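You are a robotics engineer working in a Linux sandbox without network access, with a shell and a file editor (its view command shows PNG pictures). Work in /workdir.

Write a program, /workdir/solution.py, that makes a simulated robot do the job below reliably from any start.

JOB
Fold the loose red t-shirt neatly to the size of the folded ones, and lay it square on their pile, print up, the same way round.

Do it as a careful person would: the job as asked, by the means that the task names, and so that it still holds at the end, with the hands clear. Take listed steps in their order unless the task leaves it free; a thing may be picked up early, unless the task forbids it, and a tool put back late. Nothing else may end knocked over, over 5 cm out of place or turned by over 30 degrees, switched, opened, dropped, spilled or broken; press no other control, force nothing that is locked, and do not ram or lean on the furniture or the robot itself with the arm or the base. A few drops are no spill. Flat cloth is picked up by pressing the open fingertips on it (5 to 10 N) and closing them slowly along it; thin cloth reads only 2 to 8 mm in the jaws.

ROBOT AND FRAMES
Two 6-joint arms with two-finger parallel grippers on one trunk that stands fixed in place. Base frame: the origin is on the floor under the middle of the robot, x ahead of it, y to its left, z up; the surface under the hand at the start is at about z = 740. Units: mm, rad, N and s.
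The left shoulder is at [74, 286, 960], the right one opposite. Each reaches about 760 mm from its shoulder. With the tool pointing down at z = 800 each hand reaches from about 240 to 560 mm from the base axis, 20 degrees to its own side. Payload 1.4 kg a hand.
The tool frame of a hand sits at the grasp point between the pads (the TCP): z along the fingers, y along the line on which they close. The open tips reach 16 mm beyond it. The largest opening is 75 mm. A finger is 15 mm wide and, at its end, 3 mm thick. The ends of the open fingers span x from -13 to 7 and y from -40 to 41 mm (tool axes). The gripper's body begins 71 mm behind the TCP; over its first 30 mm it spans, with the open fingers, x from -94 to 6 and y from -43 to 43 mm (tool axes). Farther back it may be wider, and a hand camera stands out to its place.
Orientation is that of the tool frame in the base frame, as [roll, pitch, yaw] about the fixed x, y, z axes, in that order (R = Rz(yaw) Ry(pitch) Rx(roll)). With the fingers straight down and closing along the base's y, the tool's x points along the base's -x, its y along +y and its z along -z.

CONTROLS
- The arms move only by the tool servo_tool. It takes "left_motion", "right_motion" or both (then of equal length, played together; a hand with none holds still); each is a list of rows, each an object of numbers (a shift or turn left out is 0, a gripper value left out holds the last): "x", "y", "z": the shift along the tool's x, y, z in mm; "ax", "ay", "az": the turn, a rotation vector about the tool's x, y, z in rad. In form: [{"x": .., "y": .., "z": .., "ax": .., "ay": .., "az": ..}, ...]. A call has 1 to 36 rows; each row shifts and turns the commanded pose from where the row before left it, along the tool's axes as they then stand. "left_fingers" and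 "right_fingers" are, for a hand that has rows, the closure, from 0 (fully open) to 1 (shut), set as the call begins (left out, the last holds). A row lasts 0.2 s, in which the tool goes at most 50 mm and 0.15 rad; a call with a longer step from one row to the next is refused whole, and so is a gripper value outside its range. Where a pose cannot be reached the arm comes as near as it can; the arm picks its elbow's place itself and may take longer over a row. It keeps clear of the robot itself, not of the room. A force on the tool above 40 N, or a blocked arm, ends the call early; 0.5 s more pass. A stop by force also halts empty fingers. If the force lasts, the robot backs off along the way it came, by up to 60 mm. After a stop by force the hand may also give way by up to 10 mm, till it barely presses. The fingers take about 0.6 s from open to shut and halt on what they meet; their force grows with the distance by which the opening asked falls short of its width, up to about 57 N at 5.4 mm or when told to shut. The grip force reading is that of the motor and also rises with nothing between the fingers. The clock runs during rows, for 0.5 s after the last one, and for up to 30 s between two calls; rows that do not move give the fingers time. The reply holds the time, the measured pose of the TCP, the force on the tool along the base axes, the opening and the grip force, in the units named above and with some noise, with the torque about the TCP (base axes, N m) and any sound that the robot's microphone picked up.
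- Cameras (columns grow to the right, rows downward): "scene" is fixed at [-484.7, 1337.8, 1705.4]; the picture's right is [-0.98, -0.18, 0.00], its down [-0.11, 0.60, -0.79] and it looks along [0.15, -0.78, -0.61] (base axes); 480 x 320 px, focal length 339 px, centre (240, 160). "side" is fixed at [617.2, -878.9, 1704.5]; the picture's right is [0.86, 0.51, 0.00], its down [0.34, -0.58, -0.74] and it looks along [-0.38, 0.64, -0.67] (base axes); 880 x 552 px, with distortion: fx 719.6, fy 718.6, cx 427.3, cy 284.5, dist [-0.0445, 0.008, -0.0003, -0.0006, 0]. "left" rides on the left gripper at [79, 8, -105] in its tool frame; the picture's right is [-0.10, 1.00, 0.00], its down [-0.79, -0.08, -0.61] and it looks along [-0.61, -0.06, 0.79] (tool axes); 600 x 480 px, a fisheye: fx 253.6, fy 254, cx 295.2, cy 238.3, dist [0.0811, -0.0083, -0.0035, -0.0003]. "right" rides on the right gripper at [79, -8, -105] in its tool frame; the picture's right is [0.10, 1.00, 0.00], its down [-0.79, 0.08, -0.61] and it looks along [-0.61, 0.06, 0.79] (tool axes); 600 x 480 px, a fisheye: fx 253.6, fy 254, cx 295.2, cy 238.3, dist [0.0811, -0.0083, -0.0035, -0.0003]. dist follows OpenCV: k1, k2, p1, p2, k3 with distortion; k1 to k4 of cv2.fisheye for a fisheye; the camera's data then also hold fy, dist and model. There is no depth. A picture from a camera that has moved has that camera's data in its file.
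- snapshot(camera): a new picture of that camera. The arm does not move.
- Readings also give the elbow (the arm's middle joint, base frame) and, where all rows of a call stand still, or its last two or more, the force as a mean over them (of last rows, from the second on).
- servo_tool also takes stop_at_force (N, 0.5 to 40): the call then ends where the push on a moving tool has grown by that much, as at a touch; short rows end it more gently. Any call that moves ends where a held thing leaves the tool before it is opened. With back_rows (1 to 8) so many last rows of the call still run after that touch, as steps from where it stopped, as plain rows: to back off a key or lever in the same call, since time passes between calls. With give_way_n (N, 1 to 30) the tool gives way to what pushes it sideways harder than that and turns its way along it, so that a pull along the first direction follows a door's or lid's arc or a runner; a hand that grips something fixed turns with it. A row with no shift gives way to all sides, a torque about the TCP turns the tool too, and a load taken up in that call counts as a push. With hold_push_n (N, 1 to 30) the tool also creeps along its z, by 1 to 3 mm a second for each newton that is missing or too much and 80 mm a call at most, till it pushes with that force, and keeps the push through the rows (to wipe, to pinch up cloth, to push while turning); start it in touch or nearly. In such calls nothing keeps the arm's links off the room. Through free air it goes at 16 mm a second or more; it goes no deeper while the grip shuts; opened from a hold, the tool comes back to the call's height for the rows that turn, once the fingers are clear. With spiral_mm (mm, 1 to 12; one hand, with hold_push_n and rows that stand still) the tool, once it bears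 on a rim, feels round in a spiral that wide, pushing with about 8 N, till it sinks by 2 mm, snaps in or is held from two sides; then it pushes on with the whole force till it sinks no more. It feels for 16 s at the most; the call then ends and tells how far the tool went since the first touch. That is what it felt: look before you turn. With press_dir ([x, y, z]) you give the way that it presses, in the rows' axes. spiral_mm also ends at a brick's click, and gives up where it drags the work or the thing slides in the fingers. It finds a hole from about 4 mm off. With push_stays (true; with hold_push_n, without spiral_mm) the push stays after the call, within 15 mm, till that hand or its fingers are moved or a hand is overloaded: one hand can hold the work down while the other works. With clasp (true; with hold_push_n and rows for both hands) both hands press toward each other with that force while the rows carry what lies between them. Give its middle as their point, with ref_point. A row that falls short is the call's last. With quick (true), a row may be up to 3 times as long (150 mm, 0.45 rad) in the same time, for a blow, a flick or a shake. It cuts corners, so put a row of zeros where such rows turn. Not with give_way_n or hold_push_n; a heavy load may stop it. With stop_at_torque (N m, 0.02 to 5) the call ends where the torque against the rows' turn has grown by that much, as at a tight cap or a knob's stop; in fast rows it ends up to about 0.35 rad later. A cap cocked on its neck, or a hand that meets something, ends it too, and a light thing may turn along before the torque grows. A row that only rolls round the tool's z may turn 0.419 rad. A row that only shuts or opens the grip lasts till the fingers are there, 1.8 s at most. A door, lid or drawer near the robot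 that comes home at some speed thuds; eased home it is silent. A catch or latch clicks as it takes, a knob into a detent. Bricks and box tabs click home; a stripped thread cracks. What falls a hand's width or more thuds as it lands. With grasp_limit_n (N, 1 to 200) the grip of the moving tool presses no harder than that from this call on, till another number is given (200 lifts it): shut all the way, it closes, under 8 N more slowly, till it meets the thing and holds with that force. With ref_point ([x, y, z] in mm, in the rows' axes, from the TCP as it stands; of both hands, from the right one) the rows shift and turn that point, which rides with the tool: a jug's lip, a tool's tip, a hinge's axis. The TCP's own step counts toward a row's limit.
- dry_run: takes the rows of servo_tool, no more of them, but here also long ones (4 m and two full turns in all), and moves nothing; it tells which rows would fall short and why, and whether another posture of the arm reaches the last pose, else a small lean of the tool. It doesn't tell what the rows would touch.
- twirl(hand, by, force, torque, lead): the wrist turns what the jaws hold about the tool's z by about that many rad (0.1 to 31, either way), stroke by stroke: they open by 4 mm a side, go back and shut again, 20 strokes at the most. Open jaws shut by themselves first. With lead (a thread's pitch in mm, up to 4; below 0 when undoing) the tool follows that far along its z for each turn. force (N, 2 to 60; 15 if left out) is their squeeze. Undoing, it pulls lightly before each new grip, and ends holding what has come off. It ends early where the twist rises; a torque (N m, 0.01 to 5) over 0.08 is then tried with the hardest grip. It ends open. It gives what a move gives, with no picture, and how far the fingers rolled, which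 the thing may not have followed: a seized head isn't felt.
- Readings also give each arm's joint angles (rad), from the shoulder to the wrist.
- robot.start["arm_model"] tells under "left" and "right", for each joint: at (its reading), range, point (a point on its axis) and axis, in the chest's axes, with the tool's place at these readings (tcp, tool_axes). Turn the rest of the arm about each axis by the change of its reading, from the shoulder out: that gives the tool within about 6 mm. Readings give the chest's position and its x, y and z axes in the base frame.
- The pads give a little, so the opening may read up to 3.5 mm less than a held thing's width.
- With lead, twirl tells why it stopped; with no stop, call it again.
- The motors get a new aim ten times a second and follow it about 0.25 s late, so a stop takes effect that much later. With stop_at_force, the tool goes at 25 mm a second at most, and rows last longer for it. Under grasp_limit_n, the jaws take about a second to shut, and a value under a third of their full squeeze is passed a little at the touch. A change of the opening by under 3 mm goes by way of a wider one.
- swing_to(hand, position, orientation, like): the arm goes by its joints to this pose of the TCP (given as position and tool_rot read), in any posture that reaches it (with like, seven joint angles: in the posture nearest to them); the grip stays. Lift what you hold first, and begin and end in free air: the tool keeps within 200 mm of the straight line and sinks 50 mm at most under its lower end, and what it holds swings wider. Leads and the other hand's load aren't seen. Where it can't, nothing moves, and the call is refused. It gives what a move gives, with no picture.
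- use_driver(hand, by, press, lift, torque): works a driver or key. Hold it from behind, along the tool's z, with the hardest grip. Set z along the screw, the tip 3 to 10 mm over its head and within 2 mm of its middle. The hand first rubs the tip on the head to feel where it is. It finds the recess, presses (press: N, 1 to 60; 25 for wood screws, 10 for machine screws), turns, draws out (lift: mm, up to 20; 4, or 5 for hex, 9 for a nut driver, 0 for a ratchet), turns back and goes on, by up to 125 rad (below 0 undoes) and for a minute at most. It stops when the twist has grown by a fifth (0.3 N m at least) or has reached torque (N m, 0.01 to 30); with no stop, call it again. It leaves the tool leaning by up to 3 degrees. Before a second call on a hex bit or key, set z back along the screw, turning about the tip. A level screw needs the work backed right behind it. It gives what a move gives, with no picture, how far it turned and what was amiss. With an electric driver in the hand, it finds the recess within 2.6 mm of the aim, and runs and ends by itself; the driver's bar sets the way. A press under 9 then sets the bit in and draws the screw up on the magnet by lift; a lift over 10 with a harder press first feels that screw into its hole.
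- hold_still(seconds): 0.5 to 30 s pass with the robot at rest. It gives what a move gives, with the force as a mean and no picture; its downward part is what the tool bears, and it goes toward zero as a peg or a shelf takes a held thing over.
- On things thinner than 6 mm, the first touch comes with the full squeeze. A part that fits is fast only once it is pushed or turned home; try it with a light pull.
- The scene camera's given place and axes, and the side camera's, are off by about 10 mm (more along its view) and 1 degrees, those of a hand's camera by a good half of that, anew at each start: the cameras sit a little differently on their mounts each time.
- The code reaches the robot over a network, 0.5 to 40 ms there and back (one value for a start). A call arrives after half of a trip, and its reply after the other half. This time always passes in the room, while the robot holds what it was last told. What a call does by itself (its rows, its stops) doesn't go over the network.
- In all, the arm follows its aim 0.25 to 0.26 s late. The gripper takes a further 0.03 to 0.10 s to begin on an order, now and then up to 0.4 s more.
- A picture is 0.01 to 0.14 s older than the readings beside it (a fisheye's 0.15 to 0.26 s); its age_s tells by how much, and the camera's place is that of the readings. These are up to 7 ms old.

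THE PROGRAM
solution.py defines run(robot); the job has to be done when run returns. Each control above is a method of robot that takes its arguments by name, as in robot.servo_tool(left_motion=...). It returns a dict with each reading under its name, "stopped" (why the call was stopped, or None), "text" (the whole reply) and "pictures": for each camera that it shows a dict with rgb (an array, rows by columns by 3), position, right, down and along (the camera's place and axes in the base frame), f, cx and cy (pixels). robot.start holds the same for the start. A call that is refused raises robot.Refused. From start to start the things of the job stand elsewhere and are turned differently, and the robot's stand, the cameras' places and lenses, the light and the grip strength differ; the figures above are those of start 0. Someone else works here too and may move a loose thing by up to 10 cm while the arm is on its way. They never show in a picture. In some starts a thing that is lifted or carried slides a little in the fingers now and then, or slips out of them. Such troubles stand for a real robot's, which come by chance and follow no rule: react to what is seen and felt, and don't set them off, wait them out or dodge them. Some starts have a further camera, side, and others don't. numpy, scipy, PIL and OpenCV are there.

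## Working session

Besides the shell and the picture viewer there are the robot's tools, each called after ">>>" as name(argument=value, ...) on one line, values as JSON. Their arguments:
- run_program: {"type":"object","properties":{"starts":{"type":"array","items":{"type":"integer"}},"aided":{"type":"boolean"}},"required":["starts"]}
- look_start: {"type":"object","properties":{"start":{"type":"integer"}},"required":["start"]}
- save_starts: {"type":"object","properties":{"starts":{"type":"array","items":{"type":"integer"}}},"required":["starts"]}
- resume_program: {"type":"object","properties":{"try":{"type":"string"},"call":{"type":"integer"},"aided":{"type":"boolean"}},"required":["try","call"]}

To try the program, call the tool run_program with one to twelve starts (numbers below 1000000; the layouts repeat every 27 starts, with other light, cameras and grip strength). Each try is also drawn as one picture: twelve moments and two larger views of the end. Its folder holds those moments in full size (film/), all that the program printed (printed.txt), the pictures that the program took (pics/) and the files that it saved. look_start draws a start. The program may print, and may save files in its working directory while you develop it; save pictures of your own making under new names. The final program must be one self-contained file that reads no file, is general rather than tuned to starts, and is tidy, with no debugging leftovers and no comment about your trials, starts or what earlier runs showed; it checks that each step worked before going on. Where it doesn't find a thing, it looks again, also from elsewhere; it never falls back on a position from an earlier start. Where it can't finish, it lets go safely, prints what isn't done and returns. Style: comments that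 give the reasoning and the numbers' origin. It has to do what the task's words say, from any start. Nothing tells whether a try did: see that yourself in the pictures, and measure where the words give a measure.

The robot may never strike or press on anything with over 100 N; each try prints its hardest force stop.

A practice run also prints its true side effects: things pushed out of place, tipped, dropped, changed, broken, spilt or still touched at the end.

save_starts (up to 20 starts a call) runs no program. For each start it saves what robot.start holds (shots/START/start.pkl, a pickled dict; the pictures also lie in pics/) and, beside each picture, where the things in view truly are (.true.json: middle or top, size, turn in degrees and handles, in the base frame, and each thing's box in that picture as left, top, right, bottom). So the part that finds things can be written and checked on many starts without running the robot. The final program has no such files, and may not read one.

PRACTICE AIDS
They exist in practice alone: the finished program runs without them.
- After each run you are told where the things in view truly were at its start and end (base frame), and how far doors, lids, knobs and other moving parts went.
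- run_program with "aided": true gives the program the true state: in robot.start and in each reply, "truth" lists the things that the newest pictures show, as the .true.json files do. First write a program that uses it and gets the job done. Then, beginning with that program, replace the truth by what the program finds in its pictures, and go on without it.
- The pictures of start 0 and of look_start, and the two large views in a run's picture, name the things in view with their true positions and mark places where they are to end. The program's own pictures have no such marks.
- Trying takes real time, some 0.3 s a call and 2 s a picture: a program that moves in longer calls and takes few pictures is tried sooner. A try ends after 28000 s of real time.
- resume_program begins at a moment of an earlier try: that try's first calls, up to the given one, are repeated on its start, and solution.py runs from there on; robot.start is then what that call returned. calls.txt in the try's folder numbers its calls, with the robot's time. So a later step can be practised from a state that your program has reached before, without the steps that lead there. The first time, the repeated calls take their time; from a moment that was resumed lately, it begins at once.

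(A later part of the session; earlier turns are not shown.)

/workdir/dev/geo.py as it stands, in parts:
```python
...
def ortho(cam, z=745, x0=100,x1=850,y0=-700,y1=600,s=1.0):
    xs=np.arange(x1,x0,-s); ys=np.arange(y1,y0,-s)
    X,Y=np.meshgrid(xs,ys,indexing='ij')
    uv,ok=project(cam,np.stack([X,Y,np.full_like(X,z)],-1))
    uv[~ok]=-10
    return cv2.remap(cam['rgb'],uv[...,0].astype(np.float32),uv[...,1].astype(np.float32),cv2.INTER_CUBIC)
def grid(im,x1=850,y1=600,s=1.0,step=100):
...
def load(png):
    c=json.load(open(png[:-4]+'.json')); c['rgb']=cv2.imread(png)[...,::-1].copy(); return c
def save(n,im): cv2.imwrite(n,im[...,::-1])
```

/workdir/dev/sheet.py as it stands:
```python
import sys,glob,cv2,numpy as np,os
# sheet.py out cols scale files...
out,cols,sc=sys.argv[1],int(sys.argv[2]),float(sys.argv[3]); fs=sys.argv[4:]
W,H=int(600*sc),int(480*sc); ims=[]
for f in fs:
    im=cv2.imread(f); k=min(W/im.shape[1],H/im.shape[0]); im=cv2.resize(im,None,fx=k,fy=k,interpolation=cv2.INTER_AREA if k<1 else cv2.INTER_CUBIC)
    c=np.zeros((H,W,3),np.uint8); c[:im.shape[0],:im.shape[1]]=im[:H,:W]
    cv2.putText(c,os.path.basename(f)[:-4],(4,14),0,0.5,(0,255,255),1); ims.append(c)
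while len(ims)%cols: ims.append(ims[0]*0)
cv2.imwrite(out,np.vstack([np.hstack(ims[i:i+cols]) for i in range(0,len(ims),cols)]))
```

>>> run_program(starts=[0,6,5], aided=true)

```text
start 0: the program ran to its end; ended at 38 s after 59 calls; force stops 0; side effects: none; picture: runs/004_start0/film.png
truly, at the start (base frame, mm): red t-shirt middle [416.0, -30.0, 744.0], its own corners (two of the hem, then the upper outer ends) [[177.0, 99.0, 756.0], [415.0, -131.0, 749.0], [579.0, -242.0, 743.0], [469.0, 28.0, 748.0]], the middle of its top edge [601.0, 24.0, 742.0], 82% lying open; red tape gun middle [355.0, 385.0, 769.0], turned 0.0 degrees; folded red t-shirt middle [400.0, -462.0, 771.0], turned -73.0 degrees; folded red t-shirt middle [409.0, -451.0, 750.0], turned -75.0 degrees
truly, at the end (base frame, mm): red t-shirt middle [416.0, -30.0, 744.0], its own corners (two of the hem, then the upper outer ends) [[177.0, 99.0, 756.0], [415.0, -131.0, 749.0], [579.0, -242.0, 743.0], [469.0, 28.0, 748.0]], the middle of its top edge [601.0, 24.0, 742.0], 82% lying open; red tape gun middle [355.0, 385.0, 769.0], turned 0.0 degrees; folded red t-shirt middle [400.0, -462.0, 771.0], turned -73.0 degrees; folded red t-shirt middle [409.0, -451.0, 750.0], turned -75.0 degrees; brown carton right top flap middle [414.0, 565.0, 744.0], turned to -0.0 degrees (shut 90.0, open 0.0); brown carton right wall middle [337.0, 565.0, 744.0], turned to 2.0 degrees (shut 90.0, open 0.0); brown carton right bottom flap middle [259.0, 565.0, 744.0], turned to -0.0 degrees (shut 90.0, open 0.0); brown carton back top flap middle [418.0, 600.0, 751.0], turned to 0.0 degrees (shut 90.0, open 0.0); brown carton back wall middle [337.0, 600.0, 751.0], turned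 to 178.0 degrees (shut 90.0, open 0.0)
truly, parts that move: brown carton right wall turns from 90 (shut) to 0 (open) degrees: 2 at the start, 2 to 2 on the way, 2 at the end; brown carton right bottom flap turns from 90 (shut) to 0 (open) degrees: -0 at the start, -0 to -0 on the way, -0 at the end; brown carton right top flap turns from 90 (shut) to 0 (open) degrees: -0 at the start, -0 to -0 on the way, -0 at the end; brown carton back top flap turns from 90 (shut) to 0 (open) degrees: 0 at the start, 0 to 0 on the way, 0 at the end; brown carton back wall turns from 90 (shut) to 0 (open) degrees: 178 at the start, 178 to 178 on the way, 178 at the end; brown carton back bottom flap turns from 90 (shut) to 0 (open) degrees: 0 at the start, 0 to 0 on the way, 0 at the end
 -1.   3.8] F=[0.9, -0.3, 0.9] gap=41.0 gf=0.0 stop=None
down           t=24.9 right p=[ 388.3 -125.1  782.5] off=[ 1.3 -1.5 32.7] rot=[-0.1 -0.5  0.3] F=[-2.3, -2.0, 0.5] gap=41.0 gf=0.0 stop=None
close          t=26.2 left  p=[205.7  87.9 813.9] off=[28.7 15.9 86. ] rot=[-1.2 -0.8  3.9] F=[0.9, -0.2, 0.2] gap=0.0 gf=33.3 stop=None
close          t=26.2 right p=[ 387.2 -125.2  781. ] off=[ 0.2 -1.6 31.2] rot=[-0.2 -0.2  0.1] F=[-0.6, -0.8, 0.9] gap=0.0 gf=33.5 stop=None
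real 73.6548342704773
lift           t=27.6 left  p=[201.3  92.6 884.8] off=[24.3 20.6 76.9] rot=[ 0.2 -0.1  3.7] F=[-0.8, 0.3, -1.4] gap=0.0 gf=32.8 stop=None
lift           t=27.6 right p=[ 383.7 -127.7  850.6] off=[-3.3 -4.1 20.8] rot=[-0.8  0.9  0.1] F=[0.3, -0.5, -0.7] gap=0.0 gf=32.7 stop=None
real 81.40595316886902
up1            t=29.1 left  p=[ 306.5  186.7 1006.8] off=[16.5 26.7 76.8] rot=[0.1 0.2 3.9] F=[-0.8, 0.6, -2.0] gap=0.0 gf=32.7 stop=None
up1            t=29.1 right p=[ 293.2 -158.6  957.5] off=[ 3.2  1.4 27.5] rot=[ 0.3 -0.1 -0.5] F=[1.2, 0.6, 0.7] gap=0.0 gf=32.5 stop=None
up2            t=31.1 left  p=[ 306.5  187.8 1244.9] off=[16.5 27.8 54.9] rot=[1.3 1.8 1.7] F=[0.1, 0.3, -0.5] gap=0.0 gf=32.9 stop=None
up2            t=31.1 right p=[ 290.2 -160.2 1217.7] off=[ 0.2 -0.2 27.7] rot=[0.5 0.1 0.2] F=[0.1, -0.8, -1.2] gap=0.0 gf=32.8 stop=None
real 92.32341718673706
lay            t=34.2 left  p=[612.3 207.3 840.3] off=[ 2.3 47.3 50.3] rot=[1.  1.1 1.6] F=[-3.9, 1.0, -0.4] gap=0.0 gf=33.0 stop=None
lay            t=34.2 right p=[ 608.6 -157.6  823. ] off=[-1.4  2.4 33. ] rot=[ 0.2 -0.6 -0. ] F=[-4.1, 0.1, 0.4] gap=0.0 gf=32.9 stop=None
open           t=35.1 left  p=[618.3 209.6 818.7] off=[-1.7 49.6 48.7] rot=[1.3 2.1 2.2] F=[-2.3, 0.5, 0.7] gap=38.1 gf=0.1 stop=None
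open           t=35.1 right p=[ 618.6 -158.1  802.5] off=[-1.4  1.9 32.5] rot=[ 0.1 -0.2 -0.1] F=[-3.6, -0.6, -0.3] gap=38.1 gf=0.1 stop=None
away           t=36.3 left  p=[624.  208.2 885.7] off=[ 4.  48.2 35.7] rot=[1.6 2.9 2.2] F=[2.1, -0.8, 0.8] gap=38.1 gf=0.0 stop=None
away           t=36.3 right p=[ 620.6 -159.2  871.8] off=[ 0.6  0.8 21.8] rot=[-0.   0.3 -0.4] F=[1.2, 1.1, 0.8] gap=38.1 gf=0.0 stop=None
look           t=38.2 left  p=[ 389.3  283.6 1057.7] off=[ 9.3 33.6 47.7] rot=[1.2 1.8 2.6] F=[1.5, -1.3, 0.3] gap=38.1 gf=0.1 stop=None
look           t=38.2 right p=[ 383.5 -247.8 1036.3] off=[ 3.5  2.2 26.3] rot=[-0.1 -0.  -0.3] F=[-0.2, 0.2, -0.1] gap=38.1 gf=0.0 stop=None
real 110.9503984451294

start 6: the program ran to its end; ended at 43 s after 59 calls; force stops 0; side effects: none; picture: runs/004_start6/film.png
truly, at the start (base frame, mm): red t-shirt middle [398.0, -25.0, 744.0], its own corners (two of the hem, then the upper outer ends) [[217.0, 178.0, 756.0], [362.0, -119.0, 749.0], [479.0, -280.0, 743.0], [468.0, 12.0, 749.0]], the middle of its top edge [591.0, -37.0, 742.0], 82% lying open; folded red t-shirt middle [350.0, -386.0, 771.0], turned -93.0 degrees; folded red t-shirt middle [360.0, -385.0, 750.0], turned -95.0 degrees; red tape gun middle [406.0, 435.0, 769.0], turned 0.0 degrees
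truly, at the end (base frame, mm): red t-shirt middle [503.0, 32.0, 747.0], its own corners (two of the hem, then the upper outer ends) [[598.0, 163.0, 751.0], [695.0, -98.0, 750.0], [372.0, -174.0, 741.0], [469.0, 122.0, 741.0]], the middle of its top edge [316.0, 68.0, 747.0], 73% lying open; folded red t-shirt middle [350.0, -386.0, 771.0], turned -93.0 degrees; folded red t-shirt middle [360.0, -385.0, 750.0], turned -95.0 degrees; red tape gun middle [406.0, 435.0, 769.0], turned 0.0 degrees
truly, parts that move: brown carton right bottom flap turns from 90 (shut) to 0 (open) degrees: -0 at the start, -0 to -0 on the way, -0 at the end; brown carton right wall turns from 90 (shut) to 0 (open) degrees: 2 at the start, 2 to 2 on the way, 2 at the end; brown carton back wall turns from 90 (shut) to 0 (open) degrees: 178 at the start, 178 to 178 on the way, 178 at the end; brown carton back bottom flap turns from 90 (shut) to 0 (open) degrees: 0 at the start, 0 to 0 on the way, 0 at the end; brown carton back top flap turns from 90 (shut) to 0 (open) degrees: 0 at the start, 0 to 0 on the way, 0 at the end
=[-0.5, -0.2, 10.2] gap=41.0 gf=0.1 stop=None
down           t=24.9 right p=[ 336.1 -102.2  760.8] off=[ 5.1  0.5 12. ] rot=[ 0.3 -0.8 -0. ] F=[0.2, -2.0, 9.0] gap=41.0 gf=0.2 stop=None
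close          t=30.6 left  p=[221.8 155.7 759.5] off=[-0.6 -0.   9.3] rot=[-0.   0.7  0.3] F=[-0.5, 0.0, 9.7] gap=3.5 gf=58.7 stop=None
close          t=30.6 right p=[337.  -96.5 760.5] off=[ 6.   6.2 11.7] rot=[ 1.6 -1.  -0. ] F=[0.3, -1.4, 4.9] gap=2.7 gf=6.4 stop=None
real 182.4975724220276
lift           t=31.9 left  p=[222.1 155.3 826.8] off=[-0.3 -0.4 -3.4] rot=[-0.2  0.5  0.2] F=[0.9, 0.2, -1.1] gap=3.5 gf=58.9 stop=None
lift           t=31.9 right p=[ 326.5 -102.9  822.6] off=[-4.5 -0.2 -6.2] rot=[ 0.2  1.2 -0. ] F=[0.5, 0.9, -0.6] gap=2.0 gf=58.9 stop=None
real 213.2529854774475
up1            t=33.7 left  p=[290.9 148.  926.7] off=[  0.9 -12.   -3.3] rot=[-2.  -0.1 -2.3] F=[-1.2, -2.6, -0.8] gap=3.5 gf=59.0 stop=None
up1            t=33.7 right p=[ 298.1 -148.1  930.5] off=[ 8.1 11.9  0.5] rot=[ 3.  -0.8 -0.7] F=[0.9, 3.0, -0.1] gap=2.0 gf=58.5 stop=None
up2            t=35.6 left  p=[ 286.6  149.6 1189.4] off=[ -3.4 -10.4  -0.6] rot=[-1.5  0.8 -2.9] F=[0.5, -3.3, 0.1] gap=3.5 gf=58.9 stop=None
up2            t=35.6 right p=[ 293.8 -146.  1189. ] off=[ 3.8 14.  -1. ] rot=[3.3 0.4 1.6] F=[0.5, 2.2, -0.4] gap=2.0 gf=59.2 stop=None
real 283.921756029129
lay            t=38.8 left  p=[605.9 142.6 793.4] off=[ -4.1 -17.4   3.4] rot=[-2.1 -0.3 -3.2] F=[-3.2, -1.4, -0.6] gap=3.1 gf=59.1 stop=None
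lay            t=38.8 right p=[ 611.8 -143.8  799.2] off=[ 1.8 16.2  9.2] rot=[ 2.1 -1.4  1. ] F=[-3.0, 1.6, -0.1] gap=2.0 gf=59.0 stop=None
open           t=39.7 left  p=[620.3 156.3 775.4] off=[ 0.3 -3.7  5.4] rot=[-0.4 -0.6 -0.6] F=[-2.0, 0.2, 0.5] gap=37.4 gf=0.0 stop=None
open           t=39.7 right p=[ 621.1 -155.   776.8] off=[1.1 5.  6.8] rot=[ 0.9 -0.4  0.2] F=[-4.1, -1.1, 1.3] gap=37.1 gf=0.1 stop=None
away           t=40.8 left  p=[621.5 157.2 844.5] off=[ 1.5 -2.8 -5.5] rot=[-0.1 -0.1 -0.6] F=[1.4, 0.3, 0.1] gap=37.4 gf=0.0 stop=None
away           t=40.8 right p=[ 621.1 -156.9  845.7] off=[ 1.1  3.1 -4.3] rot=[0.3 0.4 0.4] F=[2.9, 0.5, -0.7] gap=37.1 gf=0.0 stop=None
look           t=42.7 left  p=[ 382.9  245.2 1009.1] off=[ 2.9 -4.8 -0.9] rot=[ 0.  -0.2  0.2] F=[0.9, 0.0, -0.7] gap=37.4 gf=0.1 stop=None
look           t=42.7 right p=[ 385.1 -250.6 1008.9] off=[ 5.1 -0.6 -1.1] rot=[ 0.  -0.3 -0.1] F=[0.5, 1.1, 0.2] gap=37.1 gf=0.1 stop=None
real 382.04599809646606

start 5: the program ran to its end; ended at 44 s after 59 calls; force stops 0; side effects: none; picture: runs/004_start5/film.png
truly, at the start (base frame, mm): red t-shirt middle [498.0, 49.0, 744.0], its own corners (two of the hem, then the upper outer ends) [[316.0, 250.0, 756.0], [464.0, -46.0, 750.0], [582.0, -206.0, 743.0], [569.0, 86.0, 749.0]], the middle of its top edge [692.0, 38.0, 742.0], 82% lying open; folded red t-shirt middle [459.0, -414.0, 771.0], turned -74.0 degrees; folded red t-shirt middle [468.0, -402.0, 750.0], turned -77.0 degrees
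truly, at the end (base frame, mm): red t-shirt middle [490.0, 21.0, 747.0], its own corners (two of the hem, then the upper outer ends) [[615.0, 157.0, 773.0], [688.0, -110.0, 752.0], [382.0, -178.0, 741.0], [438.0, 136.0, 741.0]], the middle of its top edge [299.0, 37.0, 742.0], 78% lying open; folded red t-shirt middle [459.0, -414.0, 771.0], turned -74.0 degrees; folded red t-shirt middle [468.0, -402.0, 750.0], turned -77.0 degrees; red tape gun middle [406.0, 435.0, 769.0], turned 0.0 degrees
truly, parts that move: brown carton back wall turns from 90 (shut) to 0 (open) degrees: 178 at the start, 178 to 178 on the way, 178 at the end; brown carton back bottom flap turns from 90 (shut) to 0 (open) degrees: 0 at the start, 0 to 0 on the way, 0 at the end; brown carton back top flap turns from 90 (shut) to 0 (open) degrees: 0 at the start, 0 to 0 on the way, 0 at the end; brown carton right wall turns from 90 (shut) to 0 (open) degrees: 2 at the start, 2 to 2 on the way, 2 at the end; brown carton right bottom flap turns from 90 (shut) to 0 (open) degrees: -0 at the start, -0 to -0 on the way, -0 at the end; brown carton right top flap turns from 90 (shut) to 0 (open) degrees: -0 at the start, -0 to -0 on the way, -0 at the end
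 F=[-0.7, -0.8, 9.0] gap=41.0 gf=0.4 stop=None
down           t=25.6 right p=[438.9 -30.4 760.4] off=[ 3.7 -0.1 11.1] rot=[ 0.5 -0.9  0.3] F=[0.8, -0.8, 5.5] gap=41.0 gf=0.1 stop=None
close          t=31.4 left  p=[322.9 228.  755.4] off=[ 1.3 -0.3  8.6] rot=[-0.1 -0.2  0.2] F=[-0.1, -0.7, 4.3] gap=3.0 gf=57.9 stop=None
close          t=31.4 right p=[438.1 -27.7 760.8] off=[ 2.9  2.6 11.5] rot=[ 1.2 -0.7  0.1] F=[0.4, -0.5, 4.2] gap=2.3 gf=21.5 stop=None
real 173.52448868751526
lift           t=32.7 left  p=[320.7 228.4 823. ] off=[-0.9  0.1 -3.8] rot=[-0.   0.2  0.1] F=[0.0, -1.3, -1.4] gap=3.0 gf=58.1 stop=None
lift           t=32.7 right p=[432.1 -31.6 820.3] off=[-3.1 -1.3 -9. ] rot=[0.1 1.1 0.1] F=[0.2, -0.3, -0.7] gap=2.3 gf=21.9 stop=None
real 202.08890104293823
up1            t=34.5 left  p=[293.4 153.1 927. ] off=[ 3.4 -6.9 -3. ] rot=[-2.  -0.2 -1.6] F=[-0.4, -2.1, -0.9] gap=2.9 gf=57.7 stop=None
up1            t=34.5 right p=[ 296.3 -147.9  932.2] off=[ 6.3 12.1  2.2] rot=[ 2.7 -1.1 -0.6] F=[1.7, 2.8, 0.8] gap=2.5 gf=22.1 stop=None
up2            t=36.5 left  p=[ 288.4  149.1 1188.7] off=[ -1.6 -10.9  -1.3] rot=[-1.2  0.8 -3. ] F=[-0.2, -2.6, -0.5] gap=2.9 gf=57.9 stop=None
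up2            t=36.5 right p=[ 294.1 -145.9 1191.7] off=[ 4.1 14.1  1.7] rot=[2.9 0.1 1.5] F=[0.8, 1.6, -1.8] gap=2.5 gf=21.8 stop=None
real 273.7069959640503
lay            t=39.7 left  p=[604.3 143.4 796.1] off=[ -5.7 -16.6   6.1] rot=[-2.   0.1 -2.8] F=[-2.8, -1.9, -0.2] gap=2.9 gf=58.0 stop=None
lay            t=39.7 right p=[ 611.9 -143.3  798.8] off=[ 1.9 16.7  8.8] rot=[ 2.4 -1.4  1.3] F=[-2.6, 1.3, 0.7] gap=2.3 gf=21.6 stop=None
open           t=40.6 left  p=[615.9 158.8 775. ] off=[-4.1 -1.2  5. ] rot=[-0.3  0.3 -0.6] F=[-3.5, 0.8, 0.6] gap=37.8 gf=0.0 stop=None
open           t=40.6 right p=[ 621.5 -155.4  775.8] off=[1.5 4.6 5.8] rot=[ 0.8 -0.7  0.4] F=[-3.8, -0.3, 0.2] gap=37.2 gf=0.1 stop=None
away           t=41.7 left  p=[621.4 158.2 846.3] off=[ 1.4 -1.8 -3.7] rot=[-0.1 -0.1 -0.5] F=[0.5, -0.6, -0.8] gap=37.8 gf=0.1 stop=None
away           t=41.7 right p=[ 622.6 -156.7  845.7] off=[ 2.6  3.3 -4.3] rot=[ 0.3 -0.1  0.1] F=[1.2, 0.7, -1.1] gap=37.2 gf=0.0 stop=None
look           t=43.6 left  p=[ 383.5  248.1 1009.7] off=[ 3.5 -1.9 -0.3] rot=[ 0.1 -0.4  0.2] F=[1.0, -0.7, 0.2] gap=37.8 gf=0.1 stop=None
look           t=43.6 right p=[ 383.7 -245.9 1007. ] off=[ 3.7  4.1 -3. ] rot=[ 0.   0.1 -0. ] F=[0.8, 0.8, 0.7] gap=37.2 gf=0.1 stop=None
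real 357.7687909603119
```

```bash
cd /workdir; ls -l --time-style=full-iso runs/*/printed.txt
```

```text
-rw-r--r-- 1 agent agent 5760 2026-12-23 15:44:04.382015982 +0000 runs/003_start0/printed.txt
-rw-r--r-- 1 agent agent 7616 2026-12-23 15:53:52.442040786 +0000 runs/004_start0/printed.txt
-rw-r--r-- 1 agent agent 7593 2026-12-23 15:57:59.682051214 +0000 runs/004_start5/printed.txt
-rw-r--r-- 1 agent agent 7594 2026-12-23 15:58:24.318052253 +0000 runs/004_start6/printed.txt
```

```bash
cd /workdir; ls runs/004_start6/pics | grep png | tr '\n' ' '; cat runs/004_start0/printed.txt | cut -c1-150 | sed -n '1,8p;30,42p'; cat runs/004_start6/printed.txt | cut -c1-150 | sed -n '33,42p'; cd runs/004_start6/pics; python3 /workdir/dev/sheet.py /workdir/view/a.png 4 0.8 $(ls *.png | tail -16)
```

```text
000_left.png 000_right.png 000_scene.png 000_side.png 003_left.png 004_right.png 007_left.png 008_right.png 012_left.png 013_right.png 016_left.png 017_right.png 021_left.png 022_right.png 025_left.png 026_right.png 030_left.png 031_right.png 034_left.png 035_right.png 039_left.png 040_right.png 042_left.png 043_right.png 046_left.png 047_right.png 049_left.png 050_right.png 051_side.png 053_side.png 056_side.png 057_scene.png 059_side.png 064_left.png 065_right.png 066_side.png look           t=1.6 left  p=[ 328.2  198.4 1003.2] off=[-1.8 -1.6 -6.8] rot=[0.7 0.9 0. ] F=[0.8, -0.4, -0.7] gap=53.1 gf=0.0 stop=None
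look           t=1.6 right p=[ 330.1 -198.  1009.6] off=[ 0.1  2.  -0.4] rot=[-0.3  0.7 -0.3] F=[0.8, 0.4, 1.2] gap=53.1 gf=0.1 stop=None
still          t=2.2 left  p=[ 328.1  199.7 1004.3] off=[-1.9 -0.3 -5.7] rot=[0.6 0.6 0.4] F=[0.5, -0.4, -0.7] gap=53.1 gf=0.1 stop=None
still          t=2.2 right p=[ 330.9 -198.4 1009.5] off=[ 0.9  1.6 -0.5] rot=[-0.3  0.5 -0.3] F=[2.0, 1.2, 1.1] gap=53.1 gf=0.0 stop=None
look           t=3.6 left  p=[ 332.5  300.2 1095.3] off=[ 2.5  0.2 -4.7] rot=[0.2 0.8 0.4] F=[1.6, -0.3, -0.9] gap=53.1 gf=0.1 stop=None
look           t=3.6 right p=[ 330.7 -299.6 1095.6] off=[ 0.7  0.4 -4.4] rot=[-0.6  0.7 -0.5] F=[0.0, -0.7, -0.8] gap=53.1 gf=0.0 stop=None
still          t=4.3 left  p=[ 332.3  299.6 1096.6] off=[ 2.3 -0.4 -3.4] rot=[ 0.1  0.4 -0. ] F=[-0.6, 0.2, 0.1] gap=53.1 gf=0.0 stop=None
still          t=4.3 right p=[ 330.7 -300.  1095.7] off=[ 0.7  0.  -4.3] rot=[-0.5  0.6 -0.5] F=[-0.9, 0.7, -0.5] gap=53.1 gf=0.0 stop=None
look           t=20.3 right p=[ 329.6 -203.  1007.3] off=[-0.4 -3.  -2.7] rot=[-0.2  0.3 -0.6] F=[-1.1, -0.3, -0.6] gap=53.1 gf=0.1 stop=None
still          t=21.0 left  p=[ 329.8  202.2 1008.7] off=[-0.2  2.2 -1.3] rot=[ 0.3 -0.   0.8] F=[-2.1, 0.9, -1.0] gap=53.1 gf=0.0 stop=None
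still          t=21.0 right p=[ 329.6 -202.9 1007.3] off=[-0.4 -2.9 -2.7] rot=[-0.2  0.3 -0.6] F=[-0.7, -0.1, -0.7] gap=53.1 gf=0.0 stop=None
real 55.872873306274414 1798041121.4980927
hover          t=23.4 left  p=[209.   89.8 820.1] off=[16.   8.9 25.1] rot=[-1.4 -1.1  4.3] F=[-0.8, -0.5, 0.6] gap=41.0 gf=0.0 stop=None
hover          t=23.4 right p=[ 382.4 -131.8  798.2] off=[-2.3 -4.1  3.2] rot=[-0.3 -0.   0.4] F=[-1.2, -0.5, -0.5] gap=41.0 gf=0.1 stop=None
fix            t=24.1 left  p=[205.7  87.6 813.9] off=[28.7 15.6 44. ] rot=[-1.3 -1.   3.9] F=[0.3, 0.3, 1.2] gap=41.0 gf=0.0 stop=None
fix            t=24.1 right p=[ 385.  -127.6  794.6] off=[-2.  -4.   2.8] rot=[-0.3 -0.   0.4] F=[-1.5, -1.1, -0.1] gap=41.0 gf=0.0 stop=None
down           t=24.9 left  p=[205.7  87.7 814. ] off=[28.7 15.7 86.1] rot=[-1.3 -1.   3.8] F=[0.9, -0.3, 0.9] gap=41.0 gf=0.0 stop=None
down           t=24.9 right p=[ 388.3 -125.1  782.5] off=[ 1.3 -1.5 32.7] rot=[-0.1 -0.5  0.3] F=[-2.3, -2.0, 0.5] gap=41.0 gf=0.0 stop=None
close          t=26.2 left  p=[205.7  87.9 813.9] off=[28.7 15.9 86. ] rot=[-1.2 -0.8  3.9] F=[0.9, -0.2, 0.2] gap=0.0 gf=33.3 stop=None
close          t=26.2 right p=[ 387.2 -125.2  781. ] off=[ 0.2 -1.6 31.2] rot=[-0.2 -0.2  0.1] F=[-0.6, -0.8, 0.9] gap=0.0 gf=33.5 stop=None
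real 73.6548342704773
real 55.27695608139038 1798041122.2750201
hover          t=23.0 left  p=[229.4 155.3 797.8] off=[ 3.5 -0.2  2.8] rot=[-0.5 -0.3  0.9] F=[0.2, 0.4, 1.3] gap=41.0 gf=0.1 stop=None
hover          t=23.0 right p=[ 338.3 -108.5  799.2] off=[ 3.7 -2.9  4.2] rot=[ 0.1 -0.6 -0. ] F=[-1.0, 0.4, 0.8] gap=41.0 gf=0.1 stop=None
fix            t=23.7 left  p=[224.9 155.8 794.8] off=[2.5 0.1 2.6] rot=[-0.3 -0.1  0.2] F=[0.3, 0.6, -0.7] gap=41.0 gf=0.1 stop=None
fix            t=23.7 right p=[ 334.9 -104.5  794.9] off=[ 3.9 -1.8  4.1] rot=[ 0.1 -0.6 -0. ] F=[0.5, 0.1, 0.1] gap=41.0 gf=0.0 stop=None
down           t=24.9 left  p=[225.4 154.7 759.3] off=[ 3.  -1.   9.1] rot=[-0.3 -0.1  0.2] F=[-0.5, -0.2, 10.2] gap=41.0 gf=0.1 stop=None
down           t=24.9 right p=[ 336.1 -102.2  760.8] off=[ 5.1  0.5 12. ] rot=[ 0.3 -0.8 -0. ] F=[0.2, -2.0, 9.0] gap=41.0 gf=0.2 stop=None
close          t=30.6 left  p=[221.8 155.7 759.5] off=[-0.6 -0.   9.3] rot=[-0.   0.7  0.3] F=[-0.5, 0.0, 9.7] gap=3.5 gf=58.7 stop=None
close          t=30.6 right p=[337.  -96.5 760.5] off=[ 6.   6.2 11.7] rot=[ 1.6 -1.  -0. ] F=[0.3, -1.4, 4.9] gap=2.7 gf=6.4 stop=None
real 182.4975724220276
```

View /workdir/view/a.png

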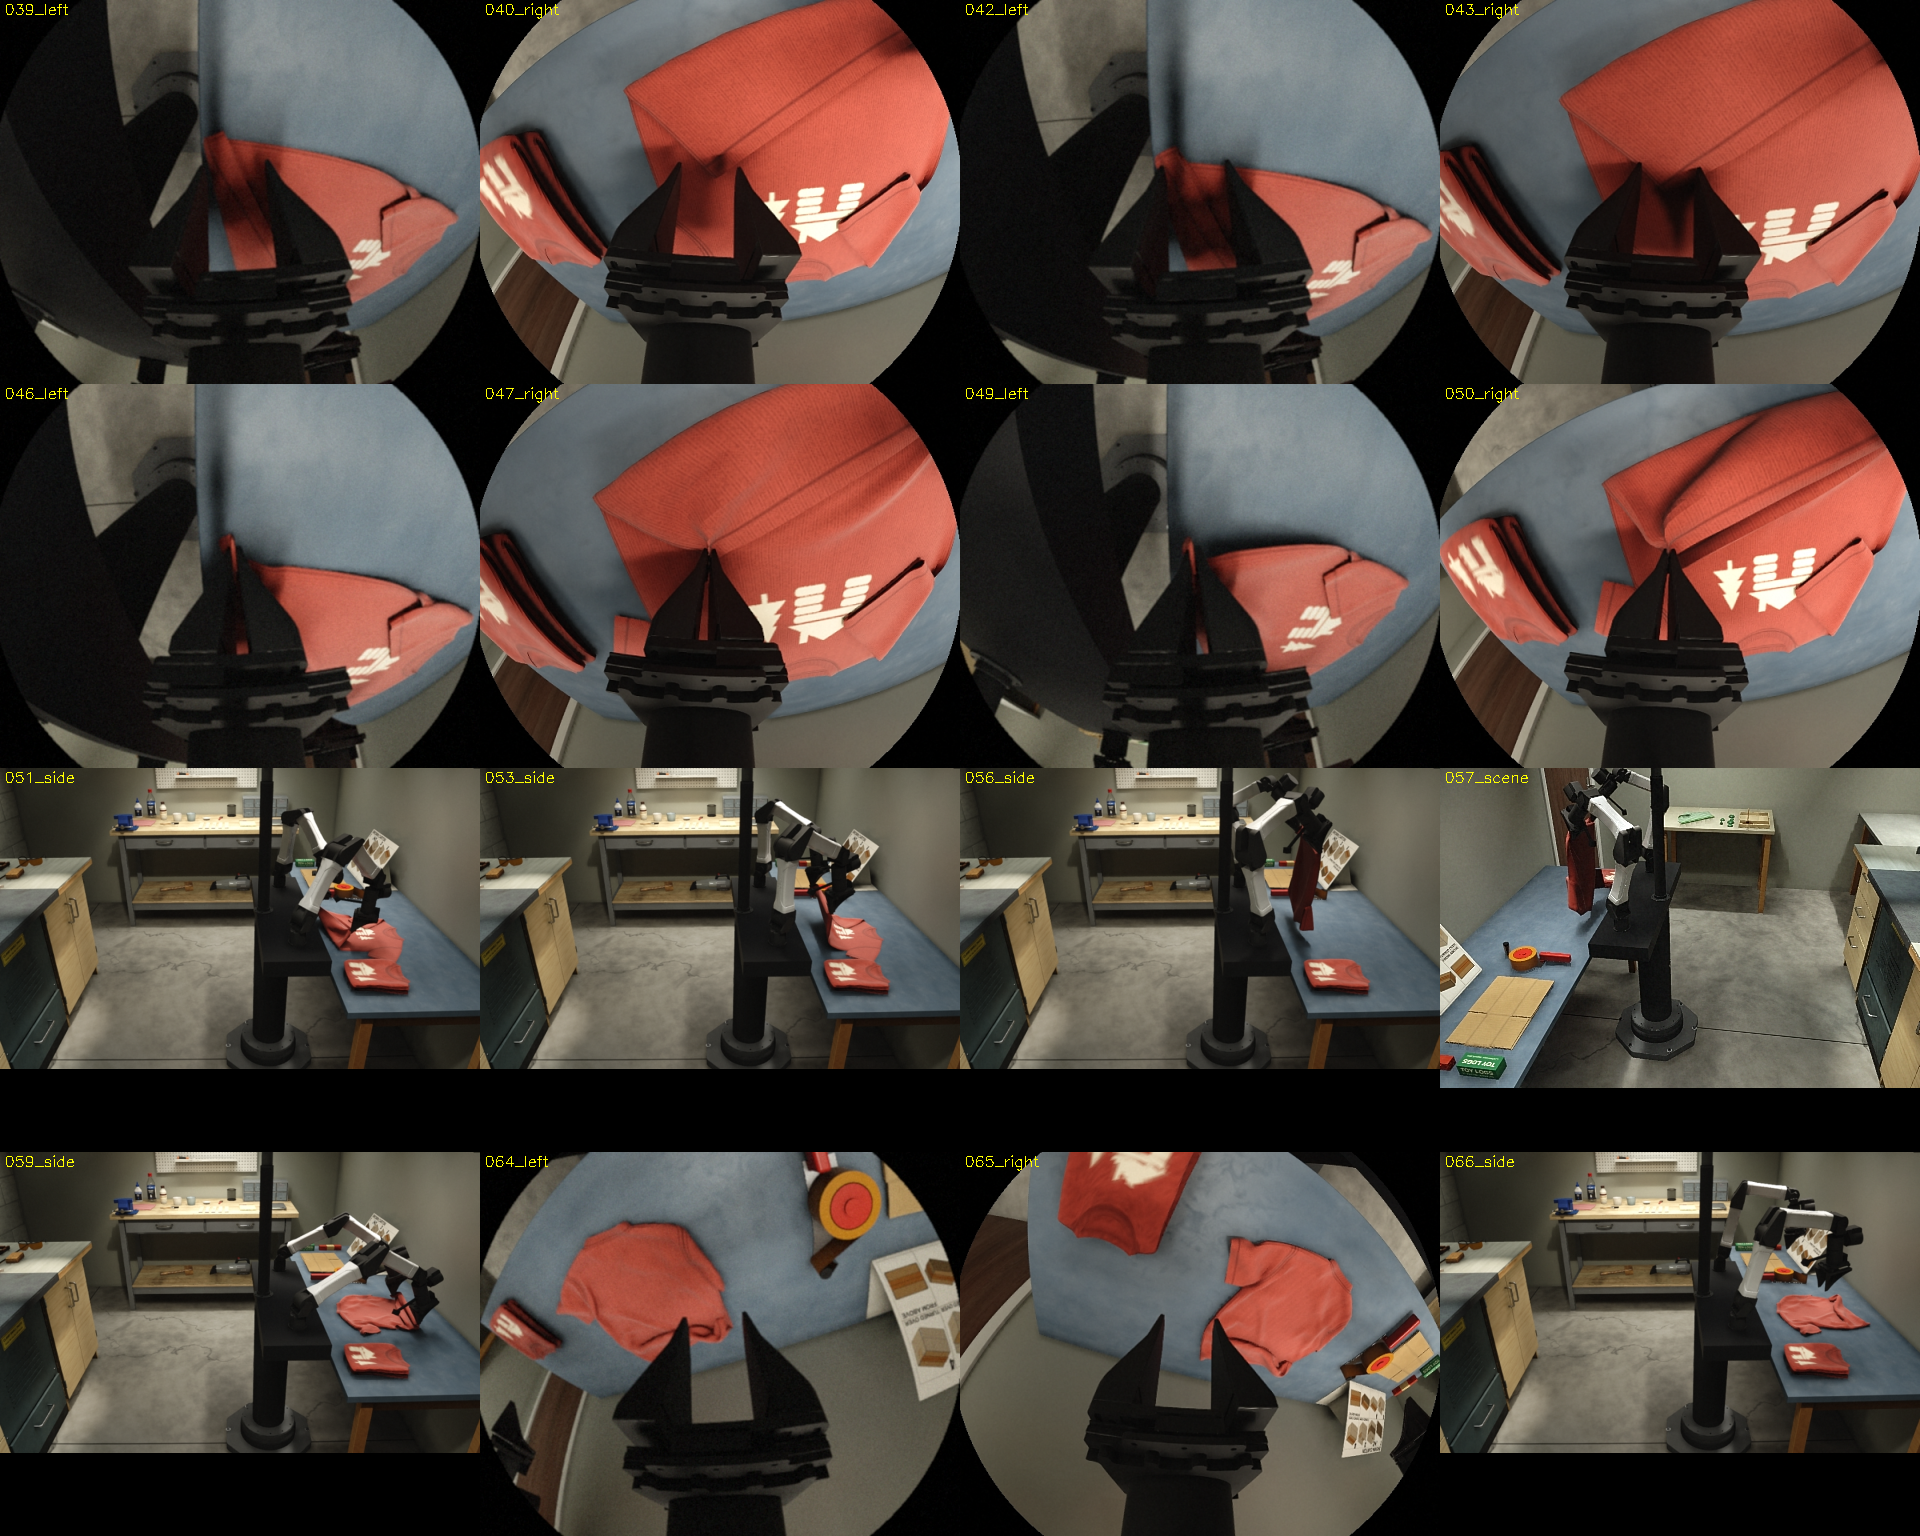

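```bash
cd /workdir; cat > dev/osheet.py <<'EOF'
import sys,os; sys.path.insert(0,'/workdir/dev')
from geo import *
# osheet.py out cols mm_per_px files...
out,cols,s=sys.argv[1],int(sys.argv[2]),float(sys.argv[3]); ims=[]
y0,y1=int(os.environ.get('Y0',-450)),int(os.environ.get('Y1',400))
for f in sys.argv[4:]:
    im=grid(ortho(load(f),x0=120,x1=780,y0=y0,y1=y1,s=s,z=float(os.environ.get('Z',745))),x1=780,y1=y1,s=s)
    cv2.putText(im,'/'.join(f.split('/')[-3::2]),(40,30),0,0.5,(255,255,255),1); ims.append(im)
while len(ims)%cols: ims.append(ims[0]*0)
save(out,np.vstack([np.hstack(ims[i:i+cols]) for i in range(0,len(ims),cols)]))
EOF
ls runs/004_start5/pics/*.png | tail -4; python3 dev/osheet.py view/a.png 2 1.0 runs/004_start6/pics/064_left.png runs/004_start6/pics/065_right.png $(ls runs/004_start5/pics/*.png | tail -3 | head -2); cat runs/004_start6/calls.txt | sed -n 30,60p | tr '\n' ';'
```

```text
runs/004_start5/pics/059_side.png
runs/004_start5/pics/064_left.png
runs/004_start5/pics/065_right.png
runs/004_start5/pics/066_side.png
30 20.7 s servo_tool;31 20.7 s snapshot;32 20.7 s snapshot;33 23.0 s servo_tool;34 23.7 s servo_tool;35 23.7 s snapshot;36 23.8 s snapshot;37 24.9 s servo_tool;38 24.9 s snapshot;39 24.9 s snapshot;40 30.6 s servo_tool;41 30.6 s snapshot;42 30.6 s snapshot;43 31.9 s servo_tool;44 31.9 s snapshot;45 32.0 s snapshot;46 32.0 s snapshot;47 33.7 s servo_tool;48 33.7 s snapshot;49 35.6 s servo_tool;50 35.6 s snapshot;51 35.7 s snapshot;52 38.8 s servo_tool;53 38.8 s snapshot;54 39.7 s servo_tool;55 40.8 s servo_tool;56 42.7 s servo_tool;57 42.7 s snapshot;58 42.8 s snapshot;59 42.8 s snapshot;
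```

View /workdir/view/a.png

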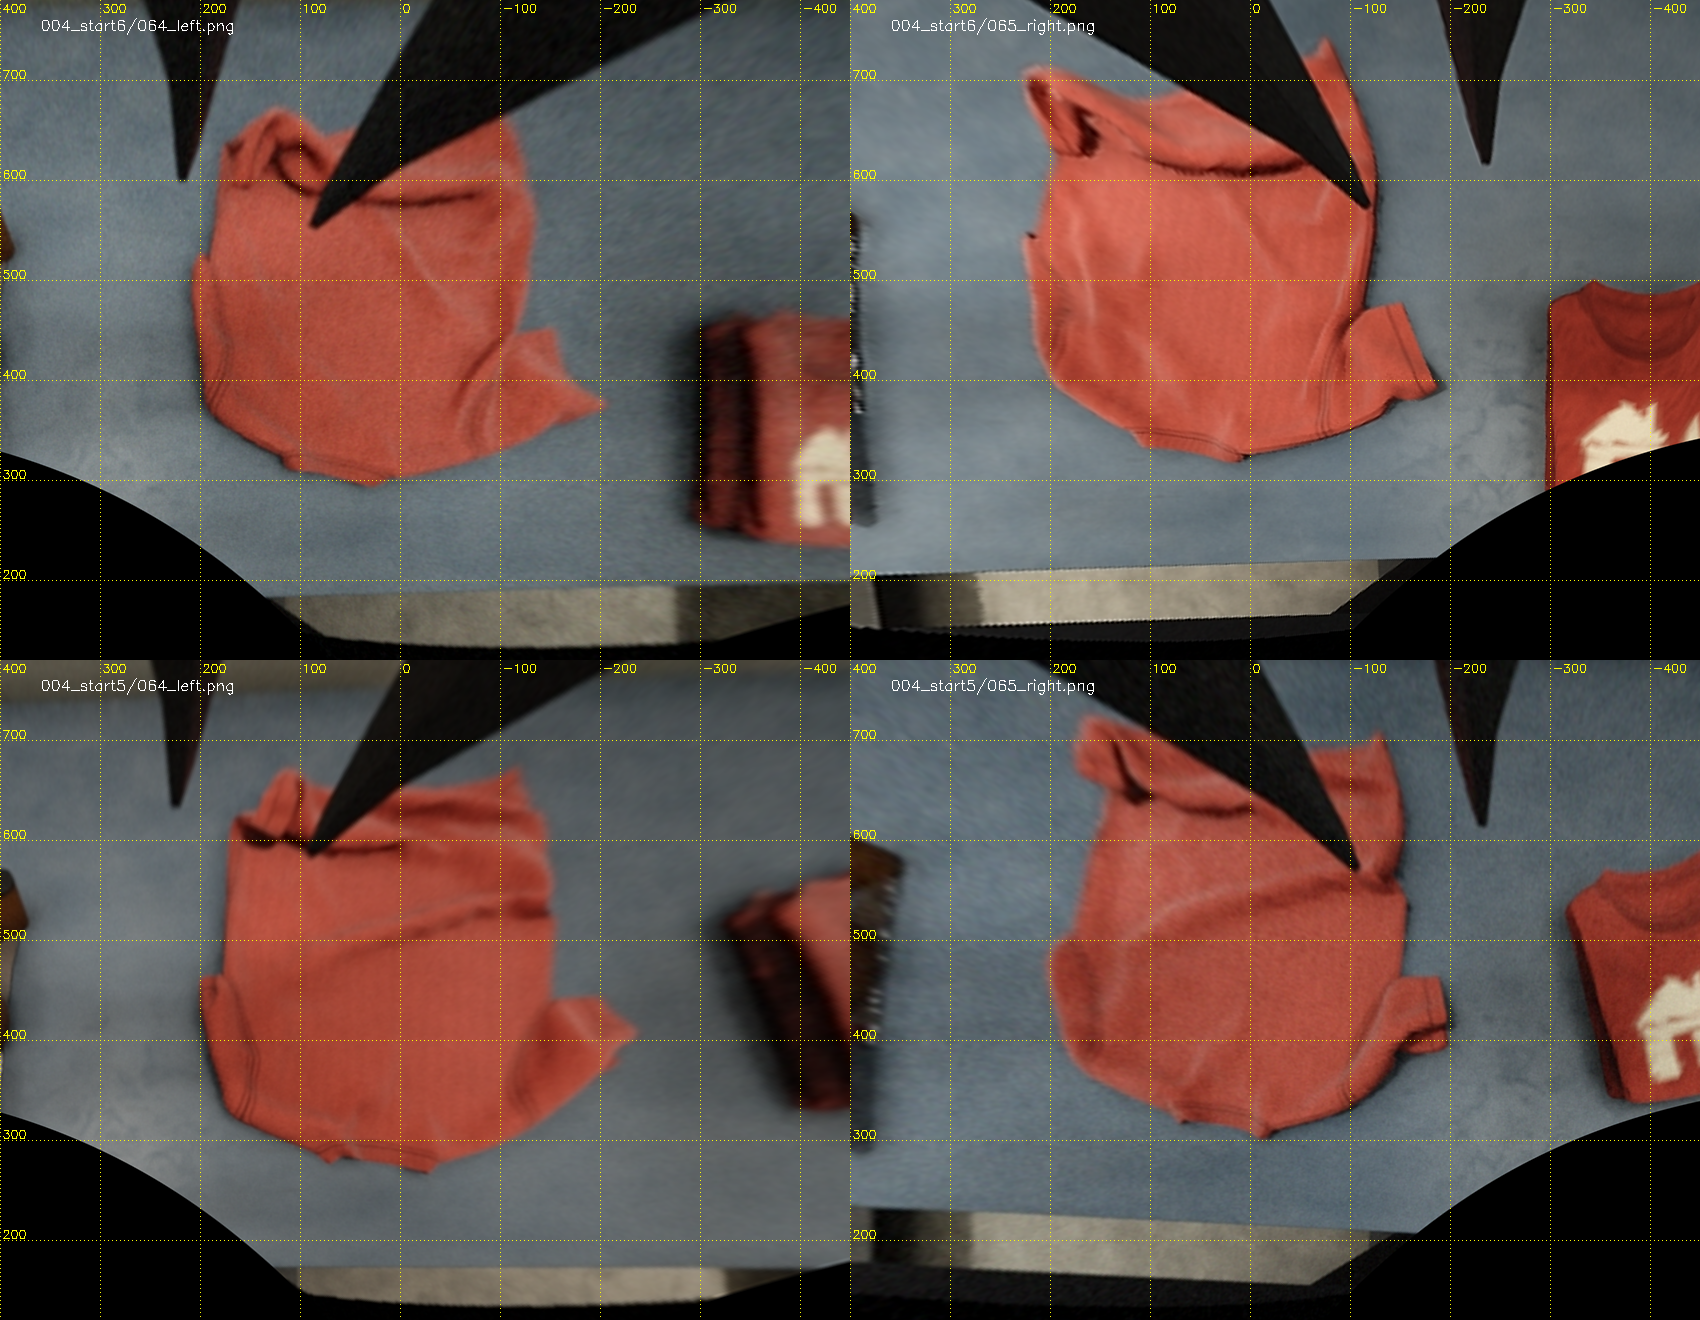

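```bash
cd /workdir; cat >> dev/geo.py <<'EOF'
def rays(cam,uv):
    a=(uv[...,0]-cam['cx'])/cam['f']; b=(uv[...,1]-cam['cy'])/cam.get('fy',cam['f']); k=cam['dist']
    td=np.hypot(a,b)+1e-9; t=td.copy()
    for _ in range(8):
        t2=t*t; t=td/(1+t2*(k[0]+t2*(k[1]+t2*(k[2]+t2*k[3]))))
    s=np.sin(t)/td
    return np.stack([a*s,b*s,np.cos(t)],-1)
def axes(cam): return np.array([cam['right'],cam['down'],cam['along']]).T
def onplane(cam,uv,z):
    d=rays(cam,uv)@axes(cam).T; c=np.asarray(cam['position'])
    return c+d*((z-c[2])/d[...,2])[...,None]
EOF
python3 dev/osheet.py view/a.png 4 1.8 $(ls runs/004_start0/pics/*_{left,right}.png | sort | head -18 | tail -16); python3 -c "
import sys; sys.path.insert(0,'dev')
from geo import *
s=pickle.load(open('shots/0/start.pkl','rb'))
save('view/b.png',grid(ortho(s['pictures']['side'],z=743,x0=120,x1=660,y0=-300,y1=220,s=0.5),x1=660,y1=220,s=0.5,step=50))"
```

```text
(no output)
```

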